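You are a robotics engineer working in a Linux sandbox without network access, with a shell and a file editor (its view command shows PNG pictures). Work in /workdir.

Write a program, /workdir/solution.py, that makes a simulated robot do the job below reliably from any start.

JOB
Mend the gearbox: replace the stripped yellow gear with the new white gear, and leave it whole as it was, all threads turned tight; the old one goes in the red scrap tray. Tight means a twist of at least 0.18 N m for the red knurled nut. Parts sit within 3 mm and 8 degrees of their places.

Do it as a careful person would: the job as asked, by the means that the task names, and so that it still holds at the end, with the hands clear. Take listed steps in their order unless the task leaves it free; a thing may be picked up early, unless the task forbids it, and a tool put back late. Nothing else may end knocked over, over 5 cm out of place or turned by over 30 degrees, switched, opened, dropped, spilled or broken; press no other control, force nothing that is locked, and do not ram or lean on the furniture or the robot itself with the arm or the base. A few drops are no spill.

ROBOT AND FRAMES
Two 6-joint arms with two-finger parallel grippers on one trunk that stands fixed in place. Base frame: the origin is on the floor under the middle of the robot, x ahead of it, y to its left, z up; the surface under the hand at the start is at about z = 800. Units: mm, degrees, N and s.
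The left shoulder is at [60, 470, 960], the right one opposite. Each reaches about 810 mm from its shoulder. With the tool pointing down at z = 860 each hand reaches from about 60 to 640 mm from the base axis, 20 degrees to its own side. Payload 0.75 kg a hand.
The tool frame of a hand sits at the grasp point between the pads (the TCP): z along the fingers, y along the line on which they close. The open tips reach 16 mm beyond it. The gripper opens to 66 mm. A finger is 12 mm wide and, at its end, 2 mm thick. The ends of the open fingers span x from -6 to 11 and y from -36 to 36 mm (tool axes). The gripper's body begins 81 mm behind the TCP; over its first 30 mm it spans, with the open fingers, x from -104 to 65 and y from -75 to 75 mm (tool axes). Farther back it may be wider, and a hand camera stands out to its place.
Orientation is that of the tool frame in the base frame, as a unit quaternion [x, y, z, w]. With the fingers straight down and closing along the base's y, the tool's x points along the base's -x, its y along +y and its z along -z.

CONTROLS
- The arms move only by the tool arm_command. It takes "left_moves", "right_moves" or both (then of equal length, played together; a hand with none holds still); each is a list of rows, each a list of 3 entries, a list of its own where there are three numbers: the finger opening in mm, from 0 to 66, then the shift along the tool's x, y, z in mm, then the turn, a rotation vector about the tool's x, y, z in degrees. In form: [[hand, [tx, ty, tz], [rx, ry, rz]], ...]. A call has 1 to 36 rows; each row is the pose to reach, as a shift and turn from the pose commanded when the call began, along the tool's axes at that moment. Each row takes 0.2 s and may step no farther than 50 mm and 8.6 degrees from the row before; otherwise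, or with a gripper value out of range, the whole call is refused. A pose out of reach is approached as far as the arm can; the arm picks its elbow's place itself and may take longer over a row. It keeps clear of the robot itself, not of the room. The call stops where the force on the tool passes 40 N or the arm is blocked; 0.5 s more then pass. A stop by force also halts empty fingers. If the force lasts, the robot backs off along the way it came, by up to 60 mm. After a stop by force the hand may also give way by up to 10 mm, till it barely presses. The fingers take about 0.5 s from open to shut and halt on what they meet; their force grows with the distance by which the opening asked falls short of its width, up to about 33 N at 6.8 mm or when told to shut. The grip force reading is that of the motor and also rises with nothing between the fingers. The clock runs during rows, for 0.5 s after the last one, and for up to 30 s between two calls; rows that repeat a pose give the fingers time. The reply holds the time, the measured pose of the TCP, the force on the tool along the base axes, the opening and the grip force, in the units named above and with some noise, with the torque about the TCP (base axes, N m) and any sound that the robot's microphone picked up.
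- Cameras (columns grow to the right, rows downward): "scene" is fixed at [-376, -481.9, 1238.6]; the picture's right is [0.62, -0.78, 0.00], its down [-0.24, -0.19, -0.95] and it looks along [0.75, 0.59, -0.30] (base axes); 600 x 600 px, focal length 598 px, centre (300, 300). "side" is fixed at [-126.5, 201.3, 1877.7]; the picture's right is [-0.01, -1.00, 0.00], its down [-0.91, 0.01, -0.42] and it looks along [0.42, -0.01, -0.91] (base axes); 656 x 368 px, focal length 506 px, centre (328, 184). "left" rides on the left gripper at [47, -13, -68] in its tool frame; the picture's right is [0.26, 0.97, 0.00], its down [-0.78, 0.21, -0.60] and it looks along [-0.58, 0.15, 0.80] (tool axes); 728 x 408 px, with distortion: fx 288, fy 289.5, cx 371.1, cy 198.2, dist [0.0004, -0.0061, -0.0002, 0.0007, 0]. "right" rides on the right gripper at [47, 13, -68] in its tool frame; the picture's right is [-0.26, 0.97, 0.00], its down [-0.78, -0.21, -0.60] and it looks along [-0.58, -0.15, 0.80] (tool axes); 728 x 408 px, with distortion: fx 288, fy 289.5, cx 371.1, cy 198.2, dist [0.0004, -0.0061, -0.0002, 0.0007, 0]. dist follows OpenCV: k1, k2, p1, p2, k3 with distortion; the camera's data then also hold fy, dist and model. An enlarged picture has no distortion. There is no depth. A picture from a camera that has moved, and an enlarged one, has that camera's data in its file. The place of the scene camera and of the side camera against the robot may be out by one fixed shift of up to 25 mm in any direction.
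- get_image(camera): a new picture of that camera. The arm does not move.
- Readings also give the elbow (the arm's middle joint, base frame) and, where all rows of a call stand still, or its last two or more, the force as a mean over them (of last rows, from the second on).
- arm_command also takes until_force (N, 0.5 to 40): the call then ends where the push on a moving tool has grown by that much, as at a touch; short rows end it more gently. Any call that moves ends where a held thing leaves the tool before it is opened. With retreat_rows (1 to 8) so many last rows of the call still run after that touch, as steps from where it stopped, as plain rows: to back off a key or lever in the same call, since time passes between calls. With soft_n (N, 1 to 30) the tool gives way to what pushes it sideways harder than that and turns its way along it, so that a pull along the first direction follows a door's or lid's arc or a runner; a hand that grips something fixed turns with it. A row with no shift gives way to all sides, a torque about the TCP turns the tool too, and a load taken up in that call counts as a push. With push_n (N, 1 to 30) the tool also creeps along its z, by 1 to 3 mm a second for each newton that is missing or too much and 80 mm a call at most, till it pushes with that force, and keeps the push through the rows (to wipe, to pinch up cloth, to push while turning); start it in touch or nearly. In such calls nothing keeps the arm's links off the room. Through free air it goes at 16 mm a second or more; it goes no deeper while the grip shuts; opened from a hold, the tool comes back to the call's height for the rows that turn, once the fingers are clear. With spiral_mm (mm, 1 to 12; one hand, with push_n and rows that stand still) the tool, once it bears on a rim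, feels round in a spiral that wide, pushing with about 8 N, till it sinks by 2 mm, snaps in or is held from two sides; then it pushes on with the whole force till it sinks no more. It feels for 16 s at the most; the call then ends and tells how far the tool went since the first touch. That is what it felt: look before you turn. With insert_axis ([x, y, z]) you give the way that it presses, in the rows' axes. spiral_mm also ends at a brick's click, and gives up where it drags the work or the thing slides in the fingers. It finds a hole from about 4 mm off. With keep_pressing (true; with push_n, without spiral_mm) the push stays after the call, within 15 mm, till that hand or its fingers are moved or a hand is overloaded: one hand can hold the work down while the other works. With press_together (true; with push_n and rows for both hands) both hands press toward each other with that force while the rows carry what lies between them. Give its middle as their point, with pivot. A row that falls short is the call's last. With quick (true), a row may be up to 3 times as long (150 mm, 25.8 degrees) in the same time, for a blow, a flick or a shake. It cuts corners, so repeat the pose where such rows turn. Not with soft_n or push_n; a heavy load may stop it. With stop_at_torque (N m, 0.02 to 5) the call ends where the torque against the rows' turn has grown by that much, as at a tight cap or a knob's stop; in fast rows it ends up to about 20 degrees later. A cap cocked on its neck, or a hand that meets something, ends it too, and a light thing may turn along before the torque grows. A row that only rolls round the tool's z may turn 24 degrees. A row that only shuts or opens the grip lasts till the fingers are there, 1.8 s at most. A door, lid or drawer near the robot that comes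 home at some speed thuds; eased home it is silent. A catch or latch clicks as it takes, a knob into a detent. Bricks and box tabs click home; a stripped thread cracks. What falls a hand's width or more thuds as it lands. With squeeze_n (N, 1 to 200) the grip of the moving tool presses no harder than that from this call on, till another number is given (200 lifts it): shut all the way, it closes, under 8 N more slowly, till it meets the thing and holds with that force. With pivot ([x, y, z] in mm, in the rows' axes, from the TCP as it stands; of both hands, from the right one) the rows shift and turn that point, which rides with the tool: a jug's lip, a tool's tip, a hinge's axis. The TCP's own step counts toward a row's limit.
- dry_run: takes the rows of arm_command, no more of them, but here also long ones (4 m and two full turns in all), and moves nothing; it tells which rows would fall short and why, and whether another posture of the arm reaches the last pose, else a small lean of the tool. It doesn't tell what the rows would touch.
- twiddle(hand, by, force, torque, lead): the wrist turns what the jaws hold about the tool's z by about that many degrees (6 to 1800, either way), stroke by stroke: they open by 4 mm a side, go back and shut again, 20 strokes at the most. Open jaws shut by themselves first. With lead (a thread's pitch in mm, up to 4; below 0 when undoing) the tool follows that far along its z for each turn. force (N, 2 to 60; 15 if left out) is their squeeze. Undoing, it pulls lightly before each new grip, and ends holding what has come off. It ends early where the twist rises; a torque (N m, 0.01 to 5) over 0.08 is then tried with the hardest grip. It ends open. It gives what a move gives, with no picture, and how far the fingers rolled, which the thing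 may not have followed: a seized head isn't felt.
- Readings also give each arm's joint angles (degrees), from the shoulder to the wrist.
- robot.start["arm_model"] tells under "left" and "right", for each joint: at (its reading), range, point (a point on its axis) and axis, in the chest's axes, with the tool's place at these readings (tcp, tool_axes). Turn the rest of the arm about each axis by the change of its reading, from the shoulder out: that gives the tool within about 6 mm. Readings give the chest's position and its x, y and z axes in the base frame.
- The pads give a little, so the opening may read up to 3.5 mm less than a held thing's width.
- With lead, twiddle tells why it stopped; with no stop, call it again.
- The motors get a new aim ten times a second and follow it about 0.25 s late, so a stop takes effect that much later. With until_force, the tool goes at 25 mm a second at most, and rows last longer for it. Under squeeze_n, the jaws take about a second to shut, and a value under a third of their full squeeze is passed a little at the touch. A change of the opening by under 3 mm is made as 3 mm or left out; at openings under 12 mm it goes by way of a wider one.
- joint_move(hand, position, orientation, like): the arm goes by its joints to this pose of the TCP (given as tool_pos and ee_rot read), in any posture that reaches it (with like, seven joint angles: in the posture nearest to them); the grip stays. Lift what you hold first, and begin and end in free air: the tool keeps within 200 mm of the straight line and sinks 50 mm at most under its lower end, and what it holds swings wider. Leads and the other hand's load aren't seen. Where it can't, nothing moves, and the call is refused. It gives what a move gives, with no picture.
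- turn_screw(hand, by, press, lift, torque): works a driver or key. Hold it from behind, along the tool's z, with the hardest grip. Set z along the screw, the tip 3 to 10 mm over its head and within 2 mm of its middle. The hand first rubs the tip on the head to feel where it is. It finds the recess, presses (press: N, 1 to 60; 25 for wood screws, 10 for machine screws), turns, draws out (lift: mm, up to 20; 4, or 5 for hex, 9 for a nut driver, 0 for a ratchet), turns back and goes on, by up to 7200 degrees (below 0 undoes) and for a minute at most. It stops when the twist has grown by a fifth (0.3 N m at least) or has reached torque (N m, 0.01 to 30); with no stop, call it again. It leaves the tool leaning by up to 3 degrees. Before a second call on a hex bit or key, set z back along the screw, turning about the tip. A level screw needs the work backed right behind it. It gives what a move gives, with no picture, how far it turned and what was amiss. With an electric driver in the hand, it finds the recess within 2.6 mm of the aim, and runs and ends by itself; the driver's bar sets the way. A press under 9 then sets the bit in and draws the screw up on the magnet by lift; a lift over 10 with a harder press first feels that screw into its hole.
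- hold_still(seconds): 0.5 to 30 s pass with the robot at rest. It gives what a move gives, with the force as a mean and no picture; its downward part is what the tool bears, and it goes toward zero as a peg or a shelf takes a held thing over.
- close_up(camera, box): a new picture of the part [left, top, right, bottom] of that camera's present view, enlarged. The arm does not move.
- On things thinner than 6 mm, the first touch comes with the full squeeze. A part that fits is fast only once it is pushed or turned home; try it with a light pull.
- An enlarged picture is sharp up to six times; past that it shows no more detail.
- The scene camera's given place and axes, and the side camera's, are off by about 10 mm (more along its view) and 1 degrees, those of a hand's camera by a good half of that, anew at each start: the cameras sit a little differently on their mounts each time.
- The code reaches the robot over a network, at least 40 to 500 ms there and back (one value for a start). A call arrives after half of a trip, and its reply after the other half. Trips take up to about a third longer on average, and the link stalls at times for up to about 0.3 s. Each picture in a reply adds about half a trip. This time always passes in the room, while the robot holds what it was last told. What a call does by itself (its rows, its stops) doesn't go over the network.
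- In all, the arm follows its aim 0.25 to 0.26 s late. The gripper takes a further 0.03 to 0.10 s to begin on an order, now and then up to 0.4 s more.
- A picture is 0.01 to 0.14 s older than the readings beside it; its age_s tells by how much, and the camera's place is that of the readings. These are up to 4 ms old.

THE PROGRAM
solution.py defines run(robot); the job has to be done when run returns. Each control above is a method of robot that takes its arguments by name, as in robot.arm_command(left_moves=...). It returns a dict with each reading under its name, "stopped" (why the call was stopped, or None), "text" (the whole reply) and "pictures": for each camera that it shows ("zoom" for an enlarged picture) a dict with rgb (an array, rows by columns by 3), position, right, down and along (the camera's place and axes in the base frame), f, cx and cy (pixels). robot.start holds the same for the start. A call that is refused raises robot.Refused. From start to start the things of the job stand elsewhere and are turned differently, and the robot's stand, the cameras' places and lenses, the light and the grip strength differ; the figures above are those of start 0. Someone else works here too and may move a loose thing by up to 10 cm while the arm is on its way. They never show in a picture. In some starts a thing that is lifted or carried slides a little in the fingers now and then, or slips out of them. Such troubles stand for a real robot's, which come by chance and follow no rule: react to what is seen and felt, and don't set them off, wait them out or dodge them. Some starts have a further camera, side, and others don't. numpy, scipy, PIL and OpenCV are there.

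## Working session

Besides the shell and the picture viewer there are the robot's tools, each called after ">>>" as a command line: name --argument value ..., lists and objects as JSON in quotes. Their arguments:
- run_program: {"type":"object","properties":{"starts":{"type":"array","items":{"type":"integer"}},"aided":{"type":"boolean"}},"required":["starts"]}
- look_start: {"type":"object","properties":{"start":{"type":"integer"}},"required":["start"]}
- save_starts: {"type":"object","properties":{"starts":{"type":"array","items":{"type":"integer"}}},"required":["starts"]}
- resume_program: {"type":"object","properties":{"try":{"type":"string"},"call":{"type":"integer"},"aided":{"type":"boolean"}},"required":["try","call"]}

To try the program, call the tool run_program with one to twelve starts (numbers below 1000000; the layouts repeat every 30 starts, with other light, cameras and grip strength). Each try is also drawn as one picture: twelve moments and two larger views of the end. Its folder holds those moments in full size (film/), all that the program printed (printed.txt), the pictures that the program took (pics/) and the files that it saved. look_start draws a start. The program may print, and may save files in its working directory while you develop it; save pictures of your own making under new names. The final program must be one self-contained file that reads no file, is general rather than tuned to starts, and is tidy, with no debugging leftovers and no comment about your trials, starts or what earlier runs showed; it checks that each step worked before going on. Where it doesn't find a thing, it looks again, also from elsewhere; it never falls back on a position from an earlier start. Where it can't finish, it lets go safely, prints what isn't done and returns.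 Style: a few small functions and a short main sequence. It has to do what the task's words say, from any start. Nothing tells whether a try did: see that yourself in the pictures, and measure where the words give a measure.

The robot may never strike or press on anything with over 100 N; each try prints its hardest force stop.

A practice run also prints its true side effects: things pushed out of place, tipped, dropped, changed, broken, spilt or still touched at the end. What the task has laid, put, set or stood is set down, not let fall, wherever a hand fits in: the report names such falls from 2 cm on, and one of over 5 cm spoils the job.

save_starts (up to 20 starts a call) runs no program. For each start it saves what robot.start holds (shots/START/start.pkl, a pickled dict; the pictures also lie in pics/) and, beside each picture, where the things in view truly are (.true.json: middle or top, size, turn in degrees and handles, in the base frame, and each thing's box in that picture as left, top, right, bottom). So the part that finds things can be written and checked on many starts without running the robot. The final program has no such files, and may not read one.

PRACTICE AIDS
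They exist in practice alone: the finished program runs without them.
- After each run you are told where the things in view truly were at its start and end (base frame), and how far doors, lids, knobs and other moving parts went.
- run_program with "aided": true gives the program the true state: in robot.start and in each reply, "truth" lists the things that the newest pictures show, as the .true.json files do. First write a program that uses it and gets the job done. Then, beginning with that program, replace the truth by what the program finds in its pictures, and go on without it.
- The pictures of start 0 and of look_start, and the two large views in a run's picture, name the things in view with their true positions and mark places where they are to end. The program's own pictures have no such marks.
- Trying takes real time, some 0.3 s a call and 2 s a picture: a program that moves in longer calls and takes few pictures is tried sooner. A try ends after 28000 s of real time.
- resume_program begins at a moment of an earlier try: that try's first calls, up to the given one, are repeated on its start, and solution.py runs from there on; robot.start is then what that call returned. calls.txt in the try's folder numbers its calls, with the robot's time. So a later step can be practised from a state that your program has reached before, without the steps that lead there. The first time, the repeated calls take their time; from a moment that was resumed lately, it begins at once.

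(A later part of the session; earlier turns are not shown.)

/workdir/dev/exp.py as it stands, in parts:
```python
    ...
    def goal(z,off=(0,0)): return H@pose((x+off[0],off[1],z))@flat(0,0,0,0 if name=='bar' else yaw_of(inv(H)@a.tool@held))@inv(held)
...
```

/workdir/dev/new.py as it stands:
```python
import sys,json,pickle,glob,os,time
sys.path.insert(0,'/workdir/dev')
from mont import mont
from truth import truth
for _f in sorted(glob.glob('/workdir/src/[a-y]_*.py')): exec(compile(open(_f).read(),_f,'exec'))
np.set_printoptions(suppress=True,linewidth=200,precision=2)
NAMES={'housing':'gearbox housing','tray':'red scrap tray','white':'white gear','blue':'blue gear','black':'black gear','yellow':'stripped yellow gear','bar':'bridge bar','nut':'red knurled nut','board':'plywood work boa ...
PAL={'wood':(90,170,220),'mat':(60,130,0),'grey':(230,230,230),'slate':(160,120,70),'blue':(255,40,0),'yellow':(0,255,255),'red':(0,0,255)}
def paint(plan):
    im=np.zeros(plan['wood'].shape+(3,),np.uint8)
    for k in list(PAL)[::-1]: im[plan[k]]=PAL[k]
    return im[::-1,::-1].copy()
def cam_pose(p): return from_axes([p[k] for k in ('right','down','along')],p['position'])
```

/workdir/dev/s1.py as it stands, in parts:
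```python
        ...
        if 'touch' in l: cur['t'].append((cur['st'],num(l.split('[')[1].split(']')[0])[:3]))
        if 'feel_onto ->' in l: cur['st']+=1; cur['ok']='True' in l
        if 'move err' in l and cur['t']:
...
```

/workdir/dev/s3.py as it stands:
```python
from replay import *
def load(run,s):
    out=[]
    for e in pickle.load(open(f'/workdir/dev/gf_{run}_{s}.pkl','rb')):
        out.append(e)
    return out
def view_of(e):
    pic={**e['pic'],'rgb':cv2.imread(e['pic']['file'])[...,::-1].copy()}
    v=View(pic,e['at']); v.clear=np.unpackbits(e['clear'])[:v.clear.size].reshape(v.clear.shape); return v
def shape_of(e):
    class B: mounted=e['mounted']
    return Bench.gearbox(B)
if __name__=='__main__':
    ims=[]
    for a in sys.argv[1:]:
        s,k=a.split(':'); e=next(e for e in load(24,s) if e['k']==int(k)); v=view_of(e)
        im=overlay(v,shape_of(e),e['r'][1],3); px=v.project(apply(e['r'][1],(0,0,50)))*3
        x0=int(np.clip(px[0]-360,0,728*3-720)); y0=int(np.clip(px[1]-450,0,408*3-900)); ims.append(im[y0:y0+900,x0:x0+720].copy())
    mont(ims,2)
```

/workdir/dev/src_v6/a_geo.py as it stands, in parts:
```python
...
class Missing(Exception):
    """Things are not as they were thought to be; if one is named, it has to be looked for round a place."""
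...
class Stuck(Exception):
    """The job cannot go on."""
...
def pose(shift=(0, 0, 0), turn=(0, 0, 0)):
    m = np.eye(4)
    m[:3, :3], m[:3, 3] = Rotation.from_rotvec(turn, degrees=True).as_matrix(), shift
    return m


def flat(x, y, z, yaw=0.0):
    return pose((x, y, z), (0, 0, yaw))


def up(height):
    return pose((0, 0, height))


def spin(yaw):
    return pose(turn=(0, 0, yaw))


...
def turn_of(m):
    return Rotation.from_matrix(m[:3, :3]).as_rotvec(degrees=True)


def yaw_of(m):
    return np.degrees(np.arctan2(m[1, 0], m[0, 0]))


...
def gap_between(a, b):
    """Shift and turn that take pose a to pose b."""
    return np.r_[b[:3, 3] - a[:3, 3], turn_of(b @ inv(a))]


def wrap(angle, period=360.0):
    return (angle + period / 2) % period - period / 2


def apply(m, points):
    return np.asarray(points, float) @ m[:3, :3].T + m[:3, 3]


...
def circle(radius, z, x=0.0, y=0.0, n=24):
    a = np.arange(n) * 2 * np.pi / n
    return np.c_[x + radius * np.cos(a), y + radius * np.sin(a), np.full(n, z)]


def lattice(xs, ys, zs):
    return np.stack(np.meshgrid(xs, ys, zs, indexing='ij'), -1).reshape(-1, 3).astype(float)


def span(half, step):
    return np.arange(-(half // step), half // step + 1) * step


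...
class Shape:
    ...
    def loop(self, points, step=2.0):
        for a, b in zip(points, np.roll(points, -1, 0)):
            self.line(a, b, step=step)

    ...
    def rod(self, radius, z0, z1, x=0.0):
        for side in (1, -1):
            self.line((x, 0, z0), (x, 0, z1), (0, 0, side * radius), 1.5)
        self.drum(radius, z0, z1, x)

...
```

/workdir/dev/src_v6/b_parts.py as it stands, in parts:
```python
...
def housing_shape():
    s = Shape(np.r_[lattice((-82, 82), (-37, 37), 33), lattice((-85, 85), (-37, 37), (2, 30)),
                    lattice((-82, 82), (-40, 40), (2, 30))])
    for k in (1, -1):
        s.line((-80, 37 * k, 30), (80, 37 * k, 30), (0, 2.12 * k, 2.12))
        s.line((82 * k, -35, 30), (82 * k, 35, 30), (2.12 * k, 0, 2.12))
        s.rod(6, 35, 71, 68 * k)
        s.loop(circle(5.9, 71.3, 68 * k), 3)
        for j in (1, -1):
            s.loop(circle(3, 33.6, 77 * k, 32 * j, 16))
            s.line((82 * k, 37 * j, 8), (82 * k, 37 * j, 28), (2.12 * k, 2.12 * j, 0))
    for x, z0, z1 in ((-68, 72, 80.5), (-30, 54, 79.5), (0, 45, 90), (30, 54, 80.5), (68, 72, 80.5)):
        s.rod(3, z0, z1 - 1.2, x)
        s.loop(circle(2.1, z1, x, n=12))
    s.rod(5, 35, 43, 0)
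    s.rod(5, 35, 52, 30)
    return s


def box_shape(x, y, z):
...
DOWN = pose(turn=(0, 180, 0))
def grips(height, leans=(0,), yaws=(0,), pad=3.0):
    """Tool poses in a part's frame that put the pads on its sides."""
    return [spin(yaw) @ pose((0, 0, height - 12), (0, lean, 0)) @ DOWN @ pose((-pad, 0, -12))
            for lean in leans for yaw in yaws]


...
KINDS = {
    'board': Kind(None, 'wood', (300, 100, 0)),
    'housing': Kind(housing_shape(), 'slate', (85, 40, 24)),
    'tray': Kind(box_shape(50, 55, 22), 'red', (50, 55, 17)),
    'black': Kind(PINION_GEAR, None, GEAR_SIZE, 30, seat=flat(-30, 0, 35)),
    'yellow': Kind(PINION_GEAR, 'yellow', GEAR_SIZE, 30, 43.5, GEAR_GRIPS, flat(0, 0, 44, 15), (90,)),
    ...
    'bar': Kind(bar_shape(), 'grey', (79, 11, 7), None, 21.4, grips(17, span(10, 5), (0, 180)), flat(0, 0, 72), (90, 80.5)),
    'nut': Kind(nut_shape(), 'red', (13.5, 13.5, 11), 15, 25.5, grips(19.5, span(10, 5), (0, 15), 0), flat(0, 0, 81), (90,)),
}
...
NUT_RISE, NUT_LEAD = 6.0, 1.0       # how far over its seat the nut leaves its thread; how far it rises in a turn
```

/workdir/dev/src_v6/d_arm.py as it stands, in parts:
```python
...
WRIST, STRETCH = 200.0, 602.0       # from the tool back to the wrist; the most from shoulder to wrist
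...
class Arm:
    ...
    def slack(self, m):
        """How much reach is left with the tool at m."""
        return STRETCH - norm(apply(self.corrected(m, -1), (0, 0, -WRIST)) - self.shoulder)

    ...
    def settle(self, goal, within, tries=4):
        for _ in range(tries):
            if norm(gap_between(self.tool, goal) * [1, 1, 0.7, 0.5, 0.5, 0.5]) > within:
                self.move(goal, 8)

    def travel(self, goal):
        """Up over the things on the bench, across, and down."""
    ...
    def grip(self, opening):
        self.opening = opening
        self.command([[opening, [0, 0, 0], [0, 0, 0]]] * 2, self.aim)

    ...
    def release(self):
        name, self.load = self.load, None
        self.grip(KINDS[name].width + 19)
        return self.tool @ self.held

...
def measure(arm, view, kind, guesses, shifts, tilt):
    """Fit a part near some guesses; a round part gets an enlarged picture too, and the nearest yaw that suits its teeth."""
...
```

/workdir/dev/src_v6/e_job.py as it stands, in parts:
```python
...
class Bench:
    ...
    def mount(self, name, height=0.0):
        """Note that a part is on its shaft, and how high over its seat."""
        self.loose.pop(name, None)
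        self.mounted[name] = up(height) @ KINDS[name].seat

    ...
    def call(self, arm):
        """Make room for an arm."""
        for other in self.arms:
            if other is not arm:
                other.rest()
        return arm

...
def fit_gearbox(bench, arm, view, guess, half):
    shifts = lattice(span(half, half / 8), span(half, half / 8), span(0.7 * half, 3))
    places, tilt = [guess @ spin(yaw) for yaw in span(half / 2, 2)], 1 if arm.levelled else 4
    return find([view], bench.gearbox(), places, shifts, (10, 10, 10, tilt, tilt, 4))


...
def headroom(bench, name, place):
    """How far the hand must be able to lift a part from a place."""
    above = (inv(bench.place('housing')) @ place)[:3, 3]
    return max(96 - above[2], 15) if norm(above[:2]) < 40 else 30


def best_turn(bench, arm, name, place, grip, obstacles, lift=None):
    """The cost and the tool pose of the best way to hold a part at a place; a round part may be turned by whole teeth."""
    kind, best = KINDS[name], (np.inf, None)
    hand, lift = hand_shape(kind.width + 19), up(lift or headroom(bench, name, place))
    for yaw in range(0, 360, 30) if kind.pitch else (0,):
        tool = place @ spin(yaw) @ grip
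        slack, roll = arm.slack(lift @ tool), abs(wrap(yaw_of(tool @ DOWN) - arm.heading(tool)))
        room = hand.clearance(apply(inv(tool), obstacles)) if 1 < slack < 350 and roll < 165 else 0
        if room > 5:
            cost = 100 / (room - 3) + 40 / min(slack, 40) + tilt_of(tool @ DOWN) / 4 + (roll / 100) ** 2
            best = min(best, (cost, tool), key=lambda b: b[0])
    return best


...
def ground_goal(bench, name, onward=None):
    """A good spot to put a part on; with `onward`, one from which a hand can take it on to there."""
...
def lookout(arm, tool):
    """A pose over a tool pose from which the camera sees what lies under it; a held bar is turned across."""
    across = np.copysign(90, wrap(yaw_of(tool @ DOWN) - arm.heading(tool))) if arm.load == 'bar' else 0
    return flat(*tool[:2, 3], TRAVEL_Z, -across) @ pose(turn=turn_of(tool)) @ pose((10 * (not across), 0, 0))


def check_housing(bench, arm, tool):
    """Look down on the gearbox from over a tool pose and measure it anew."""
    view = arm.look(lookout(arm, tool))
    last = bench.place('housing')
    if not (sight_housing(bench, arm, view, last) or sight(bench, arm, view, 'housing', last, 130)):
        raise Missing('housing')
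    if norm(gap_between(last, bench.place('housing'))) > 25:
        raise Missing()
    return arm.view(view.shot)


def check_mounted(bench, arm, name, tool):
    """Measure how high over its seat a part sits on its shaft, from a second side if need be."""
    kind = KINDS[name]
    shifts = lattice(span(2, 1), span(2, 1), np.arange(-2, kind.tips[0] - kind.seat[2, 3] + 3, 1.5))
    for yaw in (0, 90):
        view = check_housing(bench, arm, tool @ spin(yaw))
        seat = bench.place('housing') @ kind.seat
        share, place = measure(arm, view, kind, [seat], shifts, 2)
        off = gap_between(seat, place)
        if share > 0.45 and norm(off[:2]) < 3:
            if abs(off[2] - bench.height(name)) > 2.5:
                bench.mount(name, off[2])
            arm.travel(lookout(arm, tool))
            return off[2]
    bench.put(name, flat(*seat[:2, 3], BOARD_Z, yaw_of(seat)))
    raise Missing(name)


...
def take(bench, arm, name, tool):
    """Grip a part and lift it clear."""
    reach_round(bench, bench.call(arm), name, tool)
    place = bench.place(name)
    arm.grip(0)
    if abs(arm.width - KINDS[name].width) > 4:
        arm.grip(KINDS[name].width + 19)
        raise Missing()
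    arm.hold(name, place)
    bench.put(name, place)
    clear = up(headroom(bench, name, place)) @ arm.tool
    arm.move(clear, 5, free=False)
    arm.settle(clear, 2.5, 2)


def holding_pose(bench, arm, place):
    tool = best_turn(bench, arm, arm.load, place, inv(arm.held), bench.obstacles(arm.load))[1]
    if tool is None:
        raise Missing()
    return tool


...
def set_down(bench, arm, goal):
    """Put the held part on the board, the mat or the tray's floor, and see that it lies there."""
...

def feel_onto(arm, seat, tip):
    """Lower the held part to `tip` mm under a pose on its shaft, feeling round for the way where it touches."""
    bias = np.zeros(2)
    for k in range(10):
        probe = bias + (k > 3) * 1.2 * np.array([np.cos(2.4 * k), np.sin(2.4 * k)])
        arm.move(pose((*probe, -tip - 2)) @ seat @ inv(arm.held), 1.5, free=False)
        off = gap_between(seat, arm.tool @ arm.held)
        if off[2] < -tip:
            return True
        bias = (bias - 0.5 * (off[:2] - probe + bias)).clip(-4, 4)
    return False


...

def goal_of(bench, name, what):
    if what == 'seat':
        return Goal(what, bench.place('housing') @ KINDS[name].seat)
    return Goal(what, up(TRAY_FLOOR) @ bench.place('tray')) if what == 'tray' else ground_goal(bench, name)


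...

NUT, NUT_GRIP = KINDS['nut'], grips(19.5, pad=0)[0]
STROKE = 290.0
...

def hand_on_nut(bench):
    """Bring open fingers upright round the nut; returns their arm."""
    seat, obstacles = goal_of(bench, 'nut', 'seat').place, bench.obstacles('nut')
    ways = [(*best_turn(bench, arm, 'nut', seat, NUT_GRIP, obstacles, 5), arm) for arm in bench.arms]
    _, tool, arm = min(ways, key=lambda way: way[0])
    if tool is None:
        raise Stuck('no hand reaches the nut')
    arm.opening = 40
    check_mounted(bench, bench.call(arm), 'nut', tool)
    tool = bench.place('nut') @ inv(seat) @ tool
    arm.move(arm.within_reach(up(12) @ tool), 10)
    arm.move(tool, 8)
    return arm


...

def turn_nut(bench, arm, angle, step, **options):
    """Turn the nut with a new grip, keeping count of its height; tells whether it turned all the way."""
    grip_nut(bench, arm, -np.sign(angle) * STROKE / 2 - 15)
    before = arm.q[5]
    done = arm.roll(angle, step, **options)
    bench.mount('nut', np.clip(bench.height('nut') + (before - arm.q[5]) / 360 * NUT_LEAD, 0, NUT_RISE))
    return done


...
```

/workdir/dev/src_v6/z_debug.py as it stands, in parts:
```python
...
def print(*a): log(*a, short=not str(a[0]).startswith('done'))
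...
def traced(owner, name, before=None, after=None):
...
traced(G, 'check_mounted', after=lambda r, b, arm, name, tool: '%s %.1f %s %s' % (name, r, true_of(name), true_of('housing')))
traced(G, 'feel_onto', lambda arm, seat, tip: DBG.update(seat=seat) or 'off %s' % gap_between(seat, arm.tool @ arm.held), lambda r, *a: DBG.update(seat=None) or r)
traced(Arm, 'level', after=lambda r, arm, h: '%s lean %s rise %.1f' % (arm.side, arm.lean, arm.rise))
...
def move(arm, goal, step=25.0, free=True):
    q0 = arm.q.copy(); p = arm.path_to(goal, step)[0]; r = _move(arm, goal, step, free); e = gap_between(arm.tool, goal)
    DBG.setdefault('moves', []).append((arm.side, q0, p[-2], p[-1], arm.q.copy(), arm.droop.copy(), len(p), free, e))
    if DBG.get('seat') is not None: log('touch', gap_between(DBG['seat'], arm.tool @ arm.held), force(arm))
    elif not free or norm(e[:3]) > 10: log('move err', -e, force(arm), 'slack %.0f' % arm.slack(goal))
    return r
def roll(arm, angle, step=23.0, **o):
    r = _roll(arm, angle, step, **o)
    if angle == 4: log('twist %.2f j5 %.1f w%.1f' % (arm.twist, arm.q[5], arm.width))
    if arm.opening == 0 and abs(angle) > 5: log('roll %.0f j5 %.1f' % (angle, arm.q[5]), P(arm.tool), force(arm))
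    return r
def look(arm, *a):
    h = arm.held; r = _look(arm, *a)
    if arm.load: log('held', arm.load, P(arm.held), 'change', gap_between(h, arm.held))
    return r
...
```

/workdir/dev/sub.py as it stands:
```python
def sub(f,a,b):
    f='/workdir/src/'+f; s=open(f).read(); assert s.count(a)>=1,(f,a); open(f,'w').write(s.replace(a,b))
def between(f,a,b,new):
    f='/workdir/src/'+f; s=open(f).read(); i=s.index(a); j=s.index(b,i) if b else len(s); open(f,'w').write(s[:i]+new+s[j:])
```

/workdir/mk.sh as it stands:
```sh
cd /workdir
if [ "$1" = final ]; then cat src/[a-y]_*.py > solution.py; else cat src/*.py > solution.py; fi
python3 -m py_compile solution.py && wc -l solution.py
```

View /workdir/view/a.png

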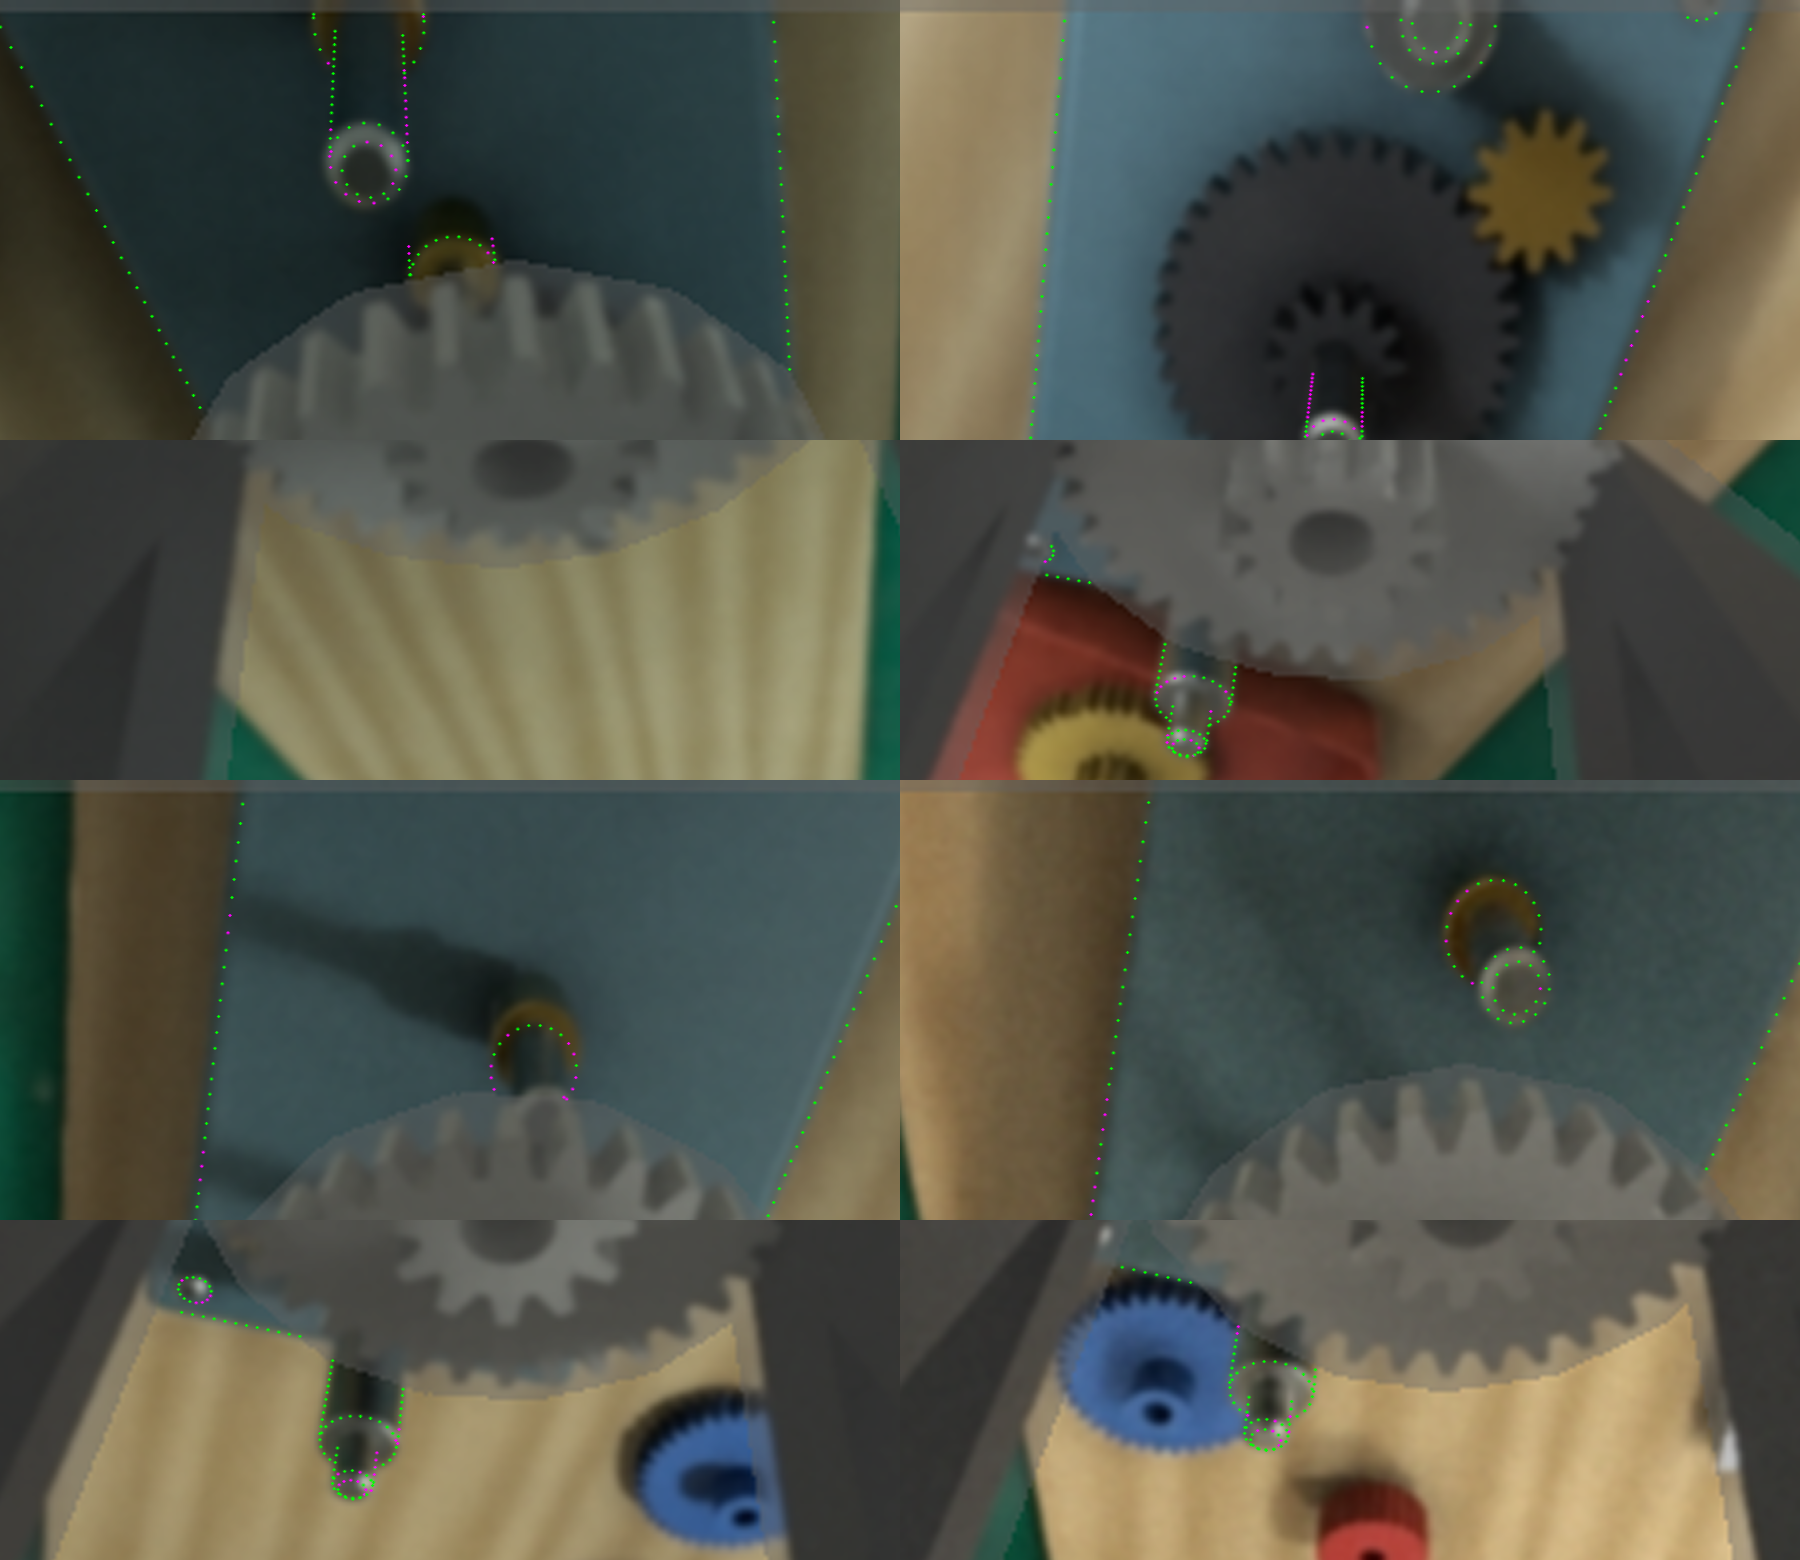

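```bash
cd /workdir && export OMP_NUM_THREADS=1 && python3 - <<'E'
import sys; sys.path.insert(0,'dev')
from sub import *
sub('b_parts.py','''        s.loop(circle(2.1, z1, x, n=12))
    s.rod(5, 35, 43, 0)
    s.rod(5, 35, 52, 30)
''','''        s.loop(circle(2.1, z1, x, n=12))
        s.loop(circle(3, z1 - 1, x, n=16))
    for x, z in ((0, 44), (30, 53)):
        s.rod(5, 35, z - 1, x)
        s.loop(circle(5, z, x))
''')
sub('b_parts.py',"grips(19.5, span(10, 5), (0, 15), 0)","grips(21.5, span(10, 5), (0, 15), 0)")
sub('e_job.py',"grips(19.5, pad=0)[0]","grips(22, pad=0)[0]")
sub('e_job.py'," @ pose(turn=turn_of(tool)) @ pose((10 * (not across), 0, 0))"," @ pose(turn=turn_of(tool))")
sub('e_job.py','''def check_housing(bench, arm, tool):
    """Look down on the gearbox from over a tool pose and measure it anew."""''','''def check_housing(bench, arm, tool, leeway):
    """Look down on the gearbox from over a tool pose and measure it anew; too far off, it asks for a new plan."""''')
sub('e_job.py',"""    if norm(gap_between(last, bench.place('housing'))) > 25:
        raise Missing()
    return arm.view""","""    if norm(gap_between(last, bench.place('housing'))) > leeway:
        raise Missing()
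    return arm.view""")
sub('e_job.py',"check_housing(bench, arm, tool @ spin(yaw))","check_housing(bench, arm, tool @ spin(yaw), 25)")
between('e_job.py','def feel_onto(','def goal_of(','''def feel_past(arm, mark, push):
    """Lower the held part past a pose on its shaft, aiming `push` mm under it and feeling round where it touches."""
    bias = np.zeros(2)
    for k in range(12):
        probe = bias + (k > 3) * 0.3 * k * np.array([np.cos(2.4 * k), np.sin(2.4 * k)])
        arm.move(pose((*probe, -push)) @ mark @ inv(arm.held), 1.5, free=False)
        off = gap_between(mark, arm.tool @ arm.held)
        if off[2] < 0:
            return True
        bias = (bias - 0.5 * (off[:2] - probe + bias)).clip(-4, 4)
    return False


def slip_on(bench, arm, goal):
    """Put the held part over its shaft, down to its seat or its thread; if it won't go, put it down for a new grip."""
    name, kind = arm.load, KINDS[arm.load]
    tool = holding_pose(bench, arm, goal.place)
    turn = inv(goal.place) @ tool @ arm.held
    check_housing(bench, arm, tool, 9)
    seat, tips = bench.place('housing') @ kind.seat @ turn, np.subtract(kind.tips, kind.seat[2, 3])
    over, lowest = up(tips[0]) @ seat @ inv(arm.held), NUT_RISE * (name == 'nut')
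    marks = [(max(tip - 2, lowest + 2), 2.5) for tip in tips] + [(z, 5) for z in np.arange(tips[-1] - 13, 12, -10)]
    arm.travel(up(12) @ over)
    arm.settle(up(4) @ over, 1.2)
    if not all(feel_past(arm, up(z) @ seat, push) for z, push in marks):
        arm.move(up(12) @ over, 4, free=False)
        set_down(bench, arm, ground_goal(bench, name, goal.place))
        raise Missing()
    off = gap_between(seat, arm.tool @ arm.held)
    arm.move(pose((*off[:2] / 2, lowest - 3)) @ seat @ inv(arm.held), 4, free=False)
    arm.release()
    bench.mount(name, lowest)
    arm.move(up(headroom(bench, name, seat)) @ arm.tool, 8)
    if check_mounted(bench, arm, name, tool) > lowest + (1.7 if name == 'nut' else 2.5):
        raise Missing()


''')
between('e_job.py','def hand_on_nut(','def turn_nut(','''def nut_pose(bench, arm, yaw):
    """The tool's pose on the nut: upright, or leaning a little where the arm is at full stretch."""
    tool = flat(*bench.place('nut')[:3, 3], yaw) @ NUT_GRIP
    lean = np.clip(np.degrees((5 - arm.slack(tool)) / WRIST), 0, 4)
    return pose(tool[:3, 3], apply(spin(arm.heading(tool)), (0, -lean, 0))) @ pose(turn=turn_of(tool))


def hand_on_nut(bench):
    """Bring open fingers round the nut, closing across the bar; returns their arm."""
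    arm = max(bench.arms, key=lambda arm: arm.slack(bench.place('nut') @ NUT_GRIP))
    heading = arm.heading(bench.place('nut') @ NUT_GRIP)
    yaw = heading + wrap(yaw_of(bench.place('housing')) - heading, 180)
    if arm.slack(nut_pose(bench, arm, yaw)) < 0:
        raise Stuck('no hand reaches the nut')
    arm.opening = 40
    check_mounted(bench, bench.call(arm), 'nut', nut_pose(bench, arm, yaw))
    for height in (12, 2):
        arm.move(up(height) @ nut_pose(bench, arm, yaw), 8)
    return arm


def grip_nut(bench, arm, roll):
    """Open, roll the wrist to an angle, centre the fingers on the nut as the camera shows it, and shut them."""
    arm.grip(40)
    if not arm.roll(roll - arm.q[5], stop_at_torque=0.25):
        raise Missing()
    last = bench.place('nut')
    share, place = measure(arm, arm.look(), NUT, [last], lattice(span(7, 1), span(7, 1), span(3, 1.5)), 2)
    if share < 0.45:
        raise Missing()
    bench.loose['housing'] = pose(gap_between(last, place)[:3] * [1, 1, 0]) @ bench.place('housing')
    arm.settle(nut_pose(bench, arm, yaw_of(arm.tool @ DOWN)), 1.2)
    arm.grip(0)
    if abs(arm.width - NUT.width) > 2:
        arm.grip(40)
        raise Missing()


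''')
sub('e_job.py','''def best_turn(bench, arm, name, place, grip, obstacles, lift=None):''','''def best_turn(bench, arm, name, place, grip, obstacles):''')
sub('e_job.py',"up(lift or headroom(bench, name, place))","up(headroom(bench, name, place))")
sub('z_debug.py',"traced(G, 'feel_onto', lambda arm, seat, tip:","traced(G, 'feel_past', lambda arm, seat, tip:")
E
sed -i "s/feel_onto ->/feel_past ->/" dev/s1.py
cd dev; cat > s6.py <<'E'
from s3 import *
for s in map(int,sys.argv[1:]):
    out=[]
    for e in load(24,s):
        v=view_of(e)
        class B: gearbox=staticmethod(lambda: shape_of(e))
        class A: levelled=e['levelled']
        r=fit_gearbox(B,A,v,e['guess'],e['half'])
        d=apply(r[1],(0,0,70))-apply(e['r'][1],(0,0,70))
        out.append('%.2f/%.2f'%(e['r'][0],r[0])+('[%d %s %s]'%(e['k'],e['load'],np.round(d,1)) if norm(d)>0.7 else ''))
    print(s,*out,flush=True)
E
(python3 s6.py 24 25 4 0 > s6a.txt &); python3 s6.py 26 2 6 10; sleep 5; cat s6a.txt
```

```text
26 0.88/0.88 0.92/0.92 0.90/0.90 0.85/0.85 0.97/0.97 0.89/0.89 0.96/0.95 0.76/0.76 0.85/0.84 0.85/0.80 0.79/0.79[243 white [-0.1 -1.   0.3]] 0.80/0.77 0.79/0.77 0.78/0.78 0.75/0.76 0.95/0.94 0.96/0.96 0.91/0.91 0.92/0.92 0.92/0.92
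2 0.90/0.90 0.85/0.85 0.90/0.90 0.93/0.93 0.99/0.99 0.95/0.95 0.96/0.93 0.86/0.84 0.85/0.84 0.77/0.78 0.80/0.79 0.82/0.82 0.83/0.83 0.77/0.78 0.96/0.94 1.00/1.00 0.95/0.95 0.95/0.95 0.81/0.81
6 0.91/0.91 0.85/0.85 0.82/0.82 0.93/0.93 0.91/0.91 0.95/0.95 0.85/0.84[105 None [ 0.3  1.  -1.9]] 0.88/0.86 0.84/0.83 0.86/0.85 0.86/0.86 0.86/0.86 0.85/0.85 0.76/0.79 0.83/0.82 0.89/0.89 0.95/0.95 0.96/0.96 0.91/0.91
10 0.92/0.92 0.93/0.93 0.94/0.94 0.79/0.79 0.90/0.90 0.95/0.95 0.98/0.96 0.85/0.84 0.78/0.75 0.85/0.86 0.85/0.82 0.86/0.85 0.84/0.84 0.81/0.81 0.92/0.90 0.99/0.99 0.92/0.92 0.89/0.89 0.82/0.82
24 0.93/0.93 0.93/0.93 0.87/0.87 0.85/0.85 0.92/0.92 0.85/0.85 0.89/0.88 0.82/0.79 0.86/0.82 0.85/0.80[210 white [-1.  -2.1  4.1]] 0.89/0.88 0.82/0.78 0.86/0.85 0.83/0.80 0.75/0.75 0.87/0.85[312 None [-0.1 -0.8  0.5]] 0.91/0.91 0.91/0.91 0.91/0.91 0.85/0.85
25 0.90/0.90 0.94/0.94 0.89/0.89 0.96/0.96 0.82/0.82 0.95/0.95 0.92/0.90 0.84/0.83 0.82/0.82 0.82/0.80 0.81/0.78 0.86/0.85 0.85/0.83 0.79/0.78 0.93/0.90 0.95/0.95 0.95/0.95 0.84/0.84 0.91/0.91
4 0.60/0.60 0.71/0.71 0.88/0.88 0.93/0.93 0.97/0.97 0.94/0.94 0.97/0.96 0.83/0.82 0.92/0.89 0.89/0.84 0.83/0.82 0.82/0.80 0.81/0.80 0.72/0.75 0.96/0.94 0.99/0.99 0.96/0.96 0.94/0.94 0.87/0.87
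0 0.92/0.92 0.94/0.94 0.87/0.87 0.78/0.78 0.95/0.95 0.93/0.93 0.98/0.96 0.83/0.81 0.85/0.81 0.87/0.87 0.89/0.88 0.82/0.80 0.81/0.81 0.67/0.71 0.89/0.86 0.96/0.96 0.89/0.89 0.93/0.93 0.86/0.86
```

```bash
cd /workdir && sh mk.sh && cp -r src dev/src_v7 && cd dev && export OMP_NUM_THREADS=1 && cat d3.py | head -40
```

```text
1363 solution.py
# plan-only test on all layouts
from new import *
class R: pass
for s in map(int,sys.argv[1:]) if sys.argv[1:] else range(30):
    r=R(); r.start=pickle.load(open(f'/workdir/shots/{s}/start.pkl','rb')); T=truth(s); b=Bench(r); t0=time.time()
    f=lambda n:flat(*T[NAMES[n]]['centre'][:2],809,T[NAMES[n]]['yaw'])
    b.board=f('board'); b.ends=[-325,600]; b.loose={n:f(n) for n in ('housing','tray','white')}; o='%2d'%s
    try:
      for name,what in (('nut','ground'),('bar','ground'),('blue','ground'),('yellow','tray'),('white','seat'),('blue','seat'),('bar','seat'),('nut','seat')):
        for k in range(3):
            goal,ob=goal_of(b,name,what),b.obstacles(name); st=ways_to_start(b,name,ob)
            if route(b,name,st,goal.place,ob)[0]==np.inf: goal=ground_goal(b,name,goal.place)
            c,tool,arm=route(b,name,st,goal.place,ob)
            o+=' |%s%s %s%.0f l%.0f'%(name[:3],'(%d,%d)'%tuple(goal.place[:2,3]) if goal.what=='ground' else '',arm.side[0].upper(),c,tilt_of(tool@DOWN))
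            b.mounted.pop(name,None); b.loose.pop(name,None)
            if goal.what=='seat': b.mounted[name]=KINDS[name].seat
            else: b.loose[name]=goal.place
            if goal.what==what: break
    except Stuck as e: o+=' STUCK %s'%e
    print(o,'%.0fs'%(time.time()-t0),flush=True)
```

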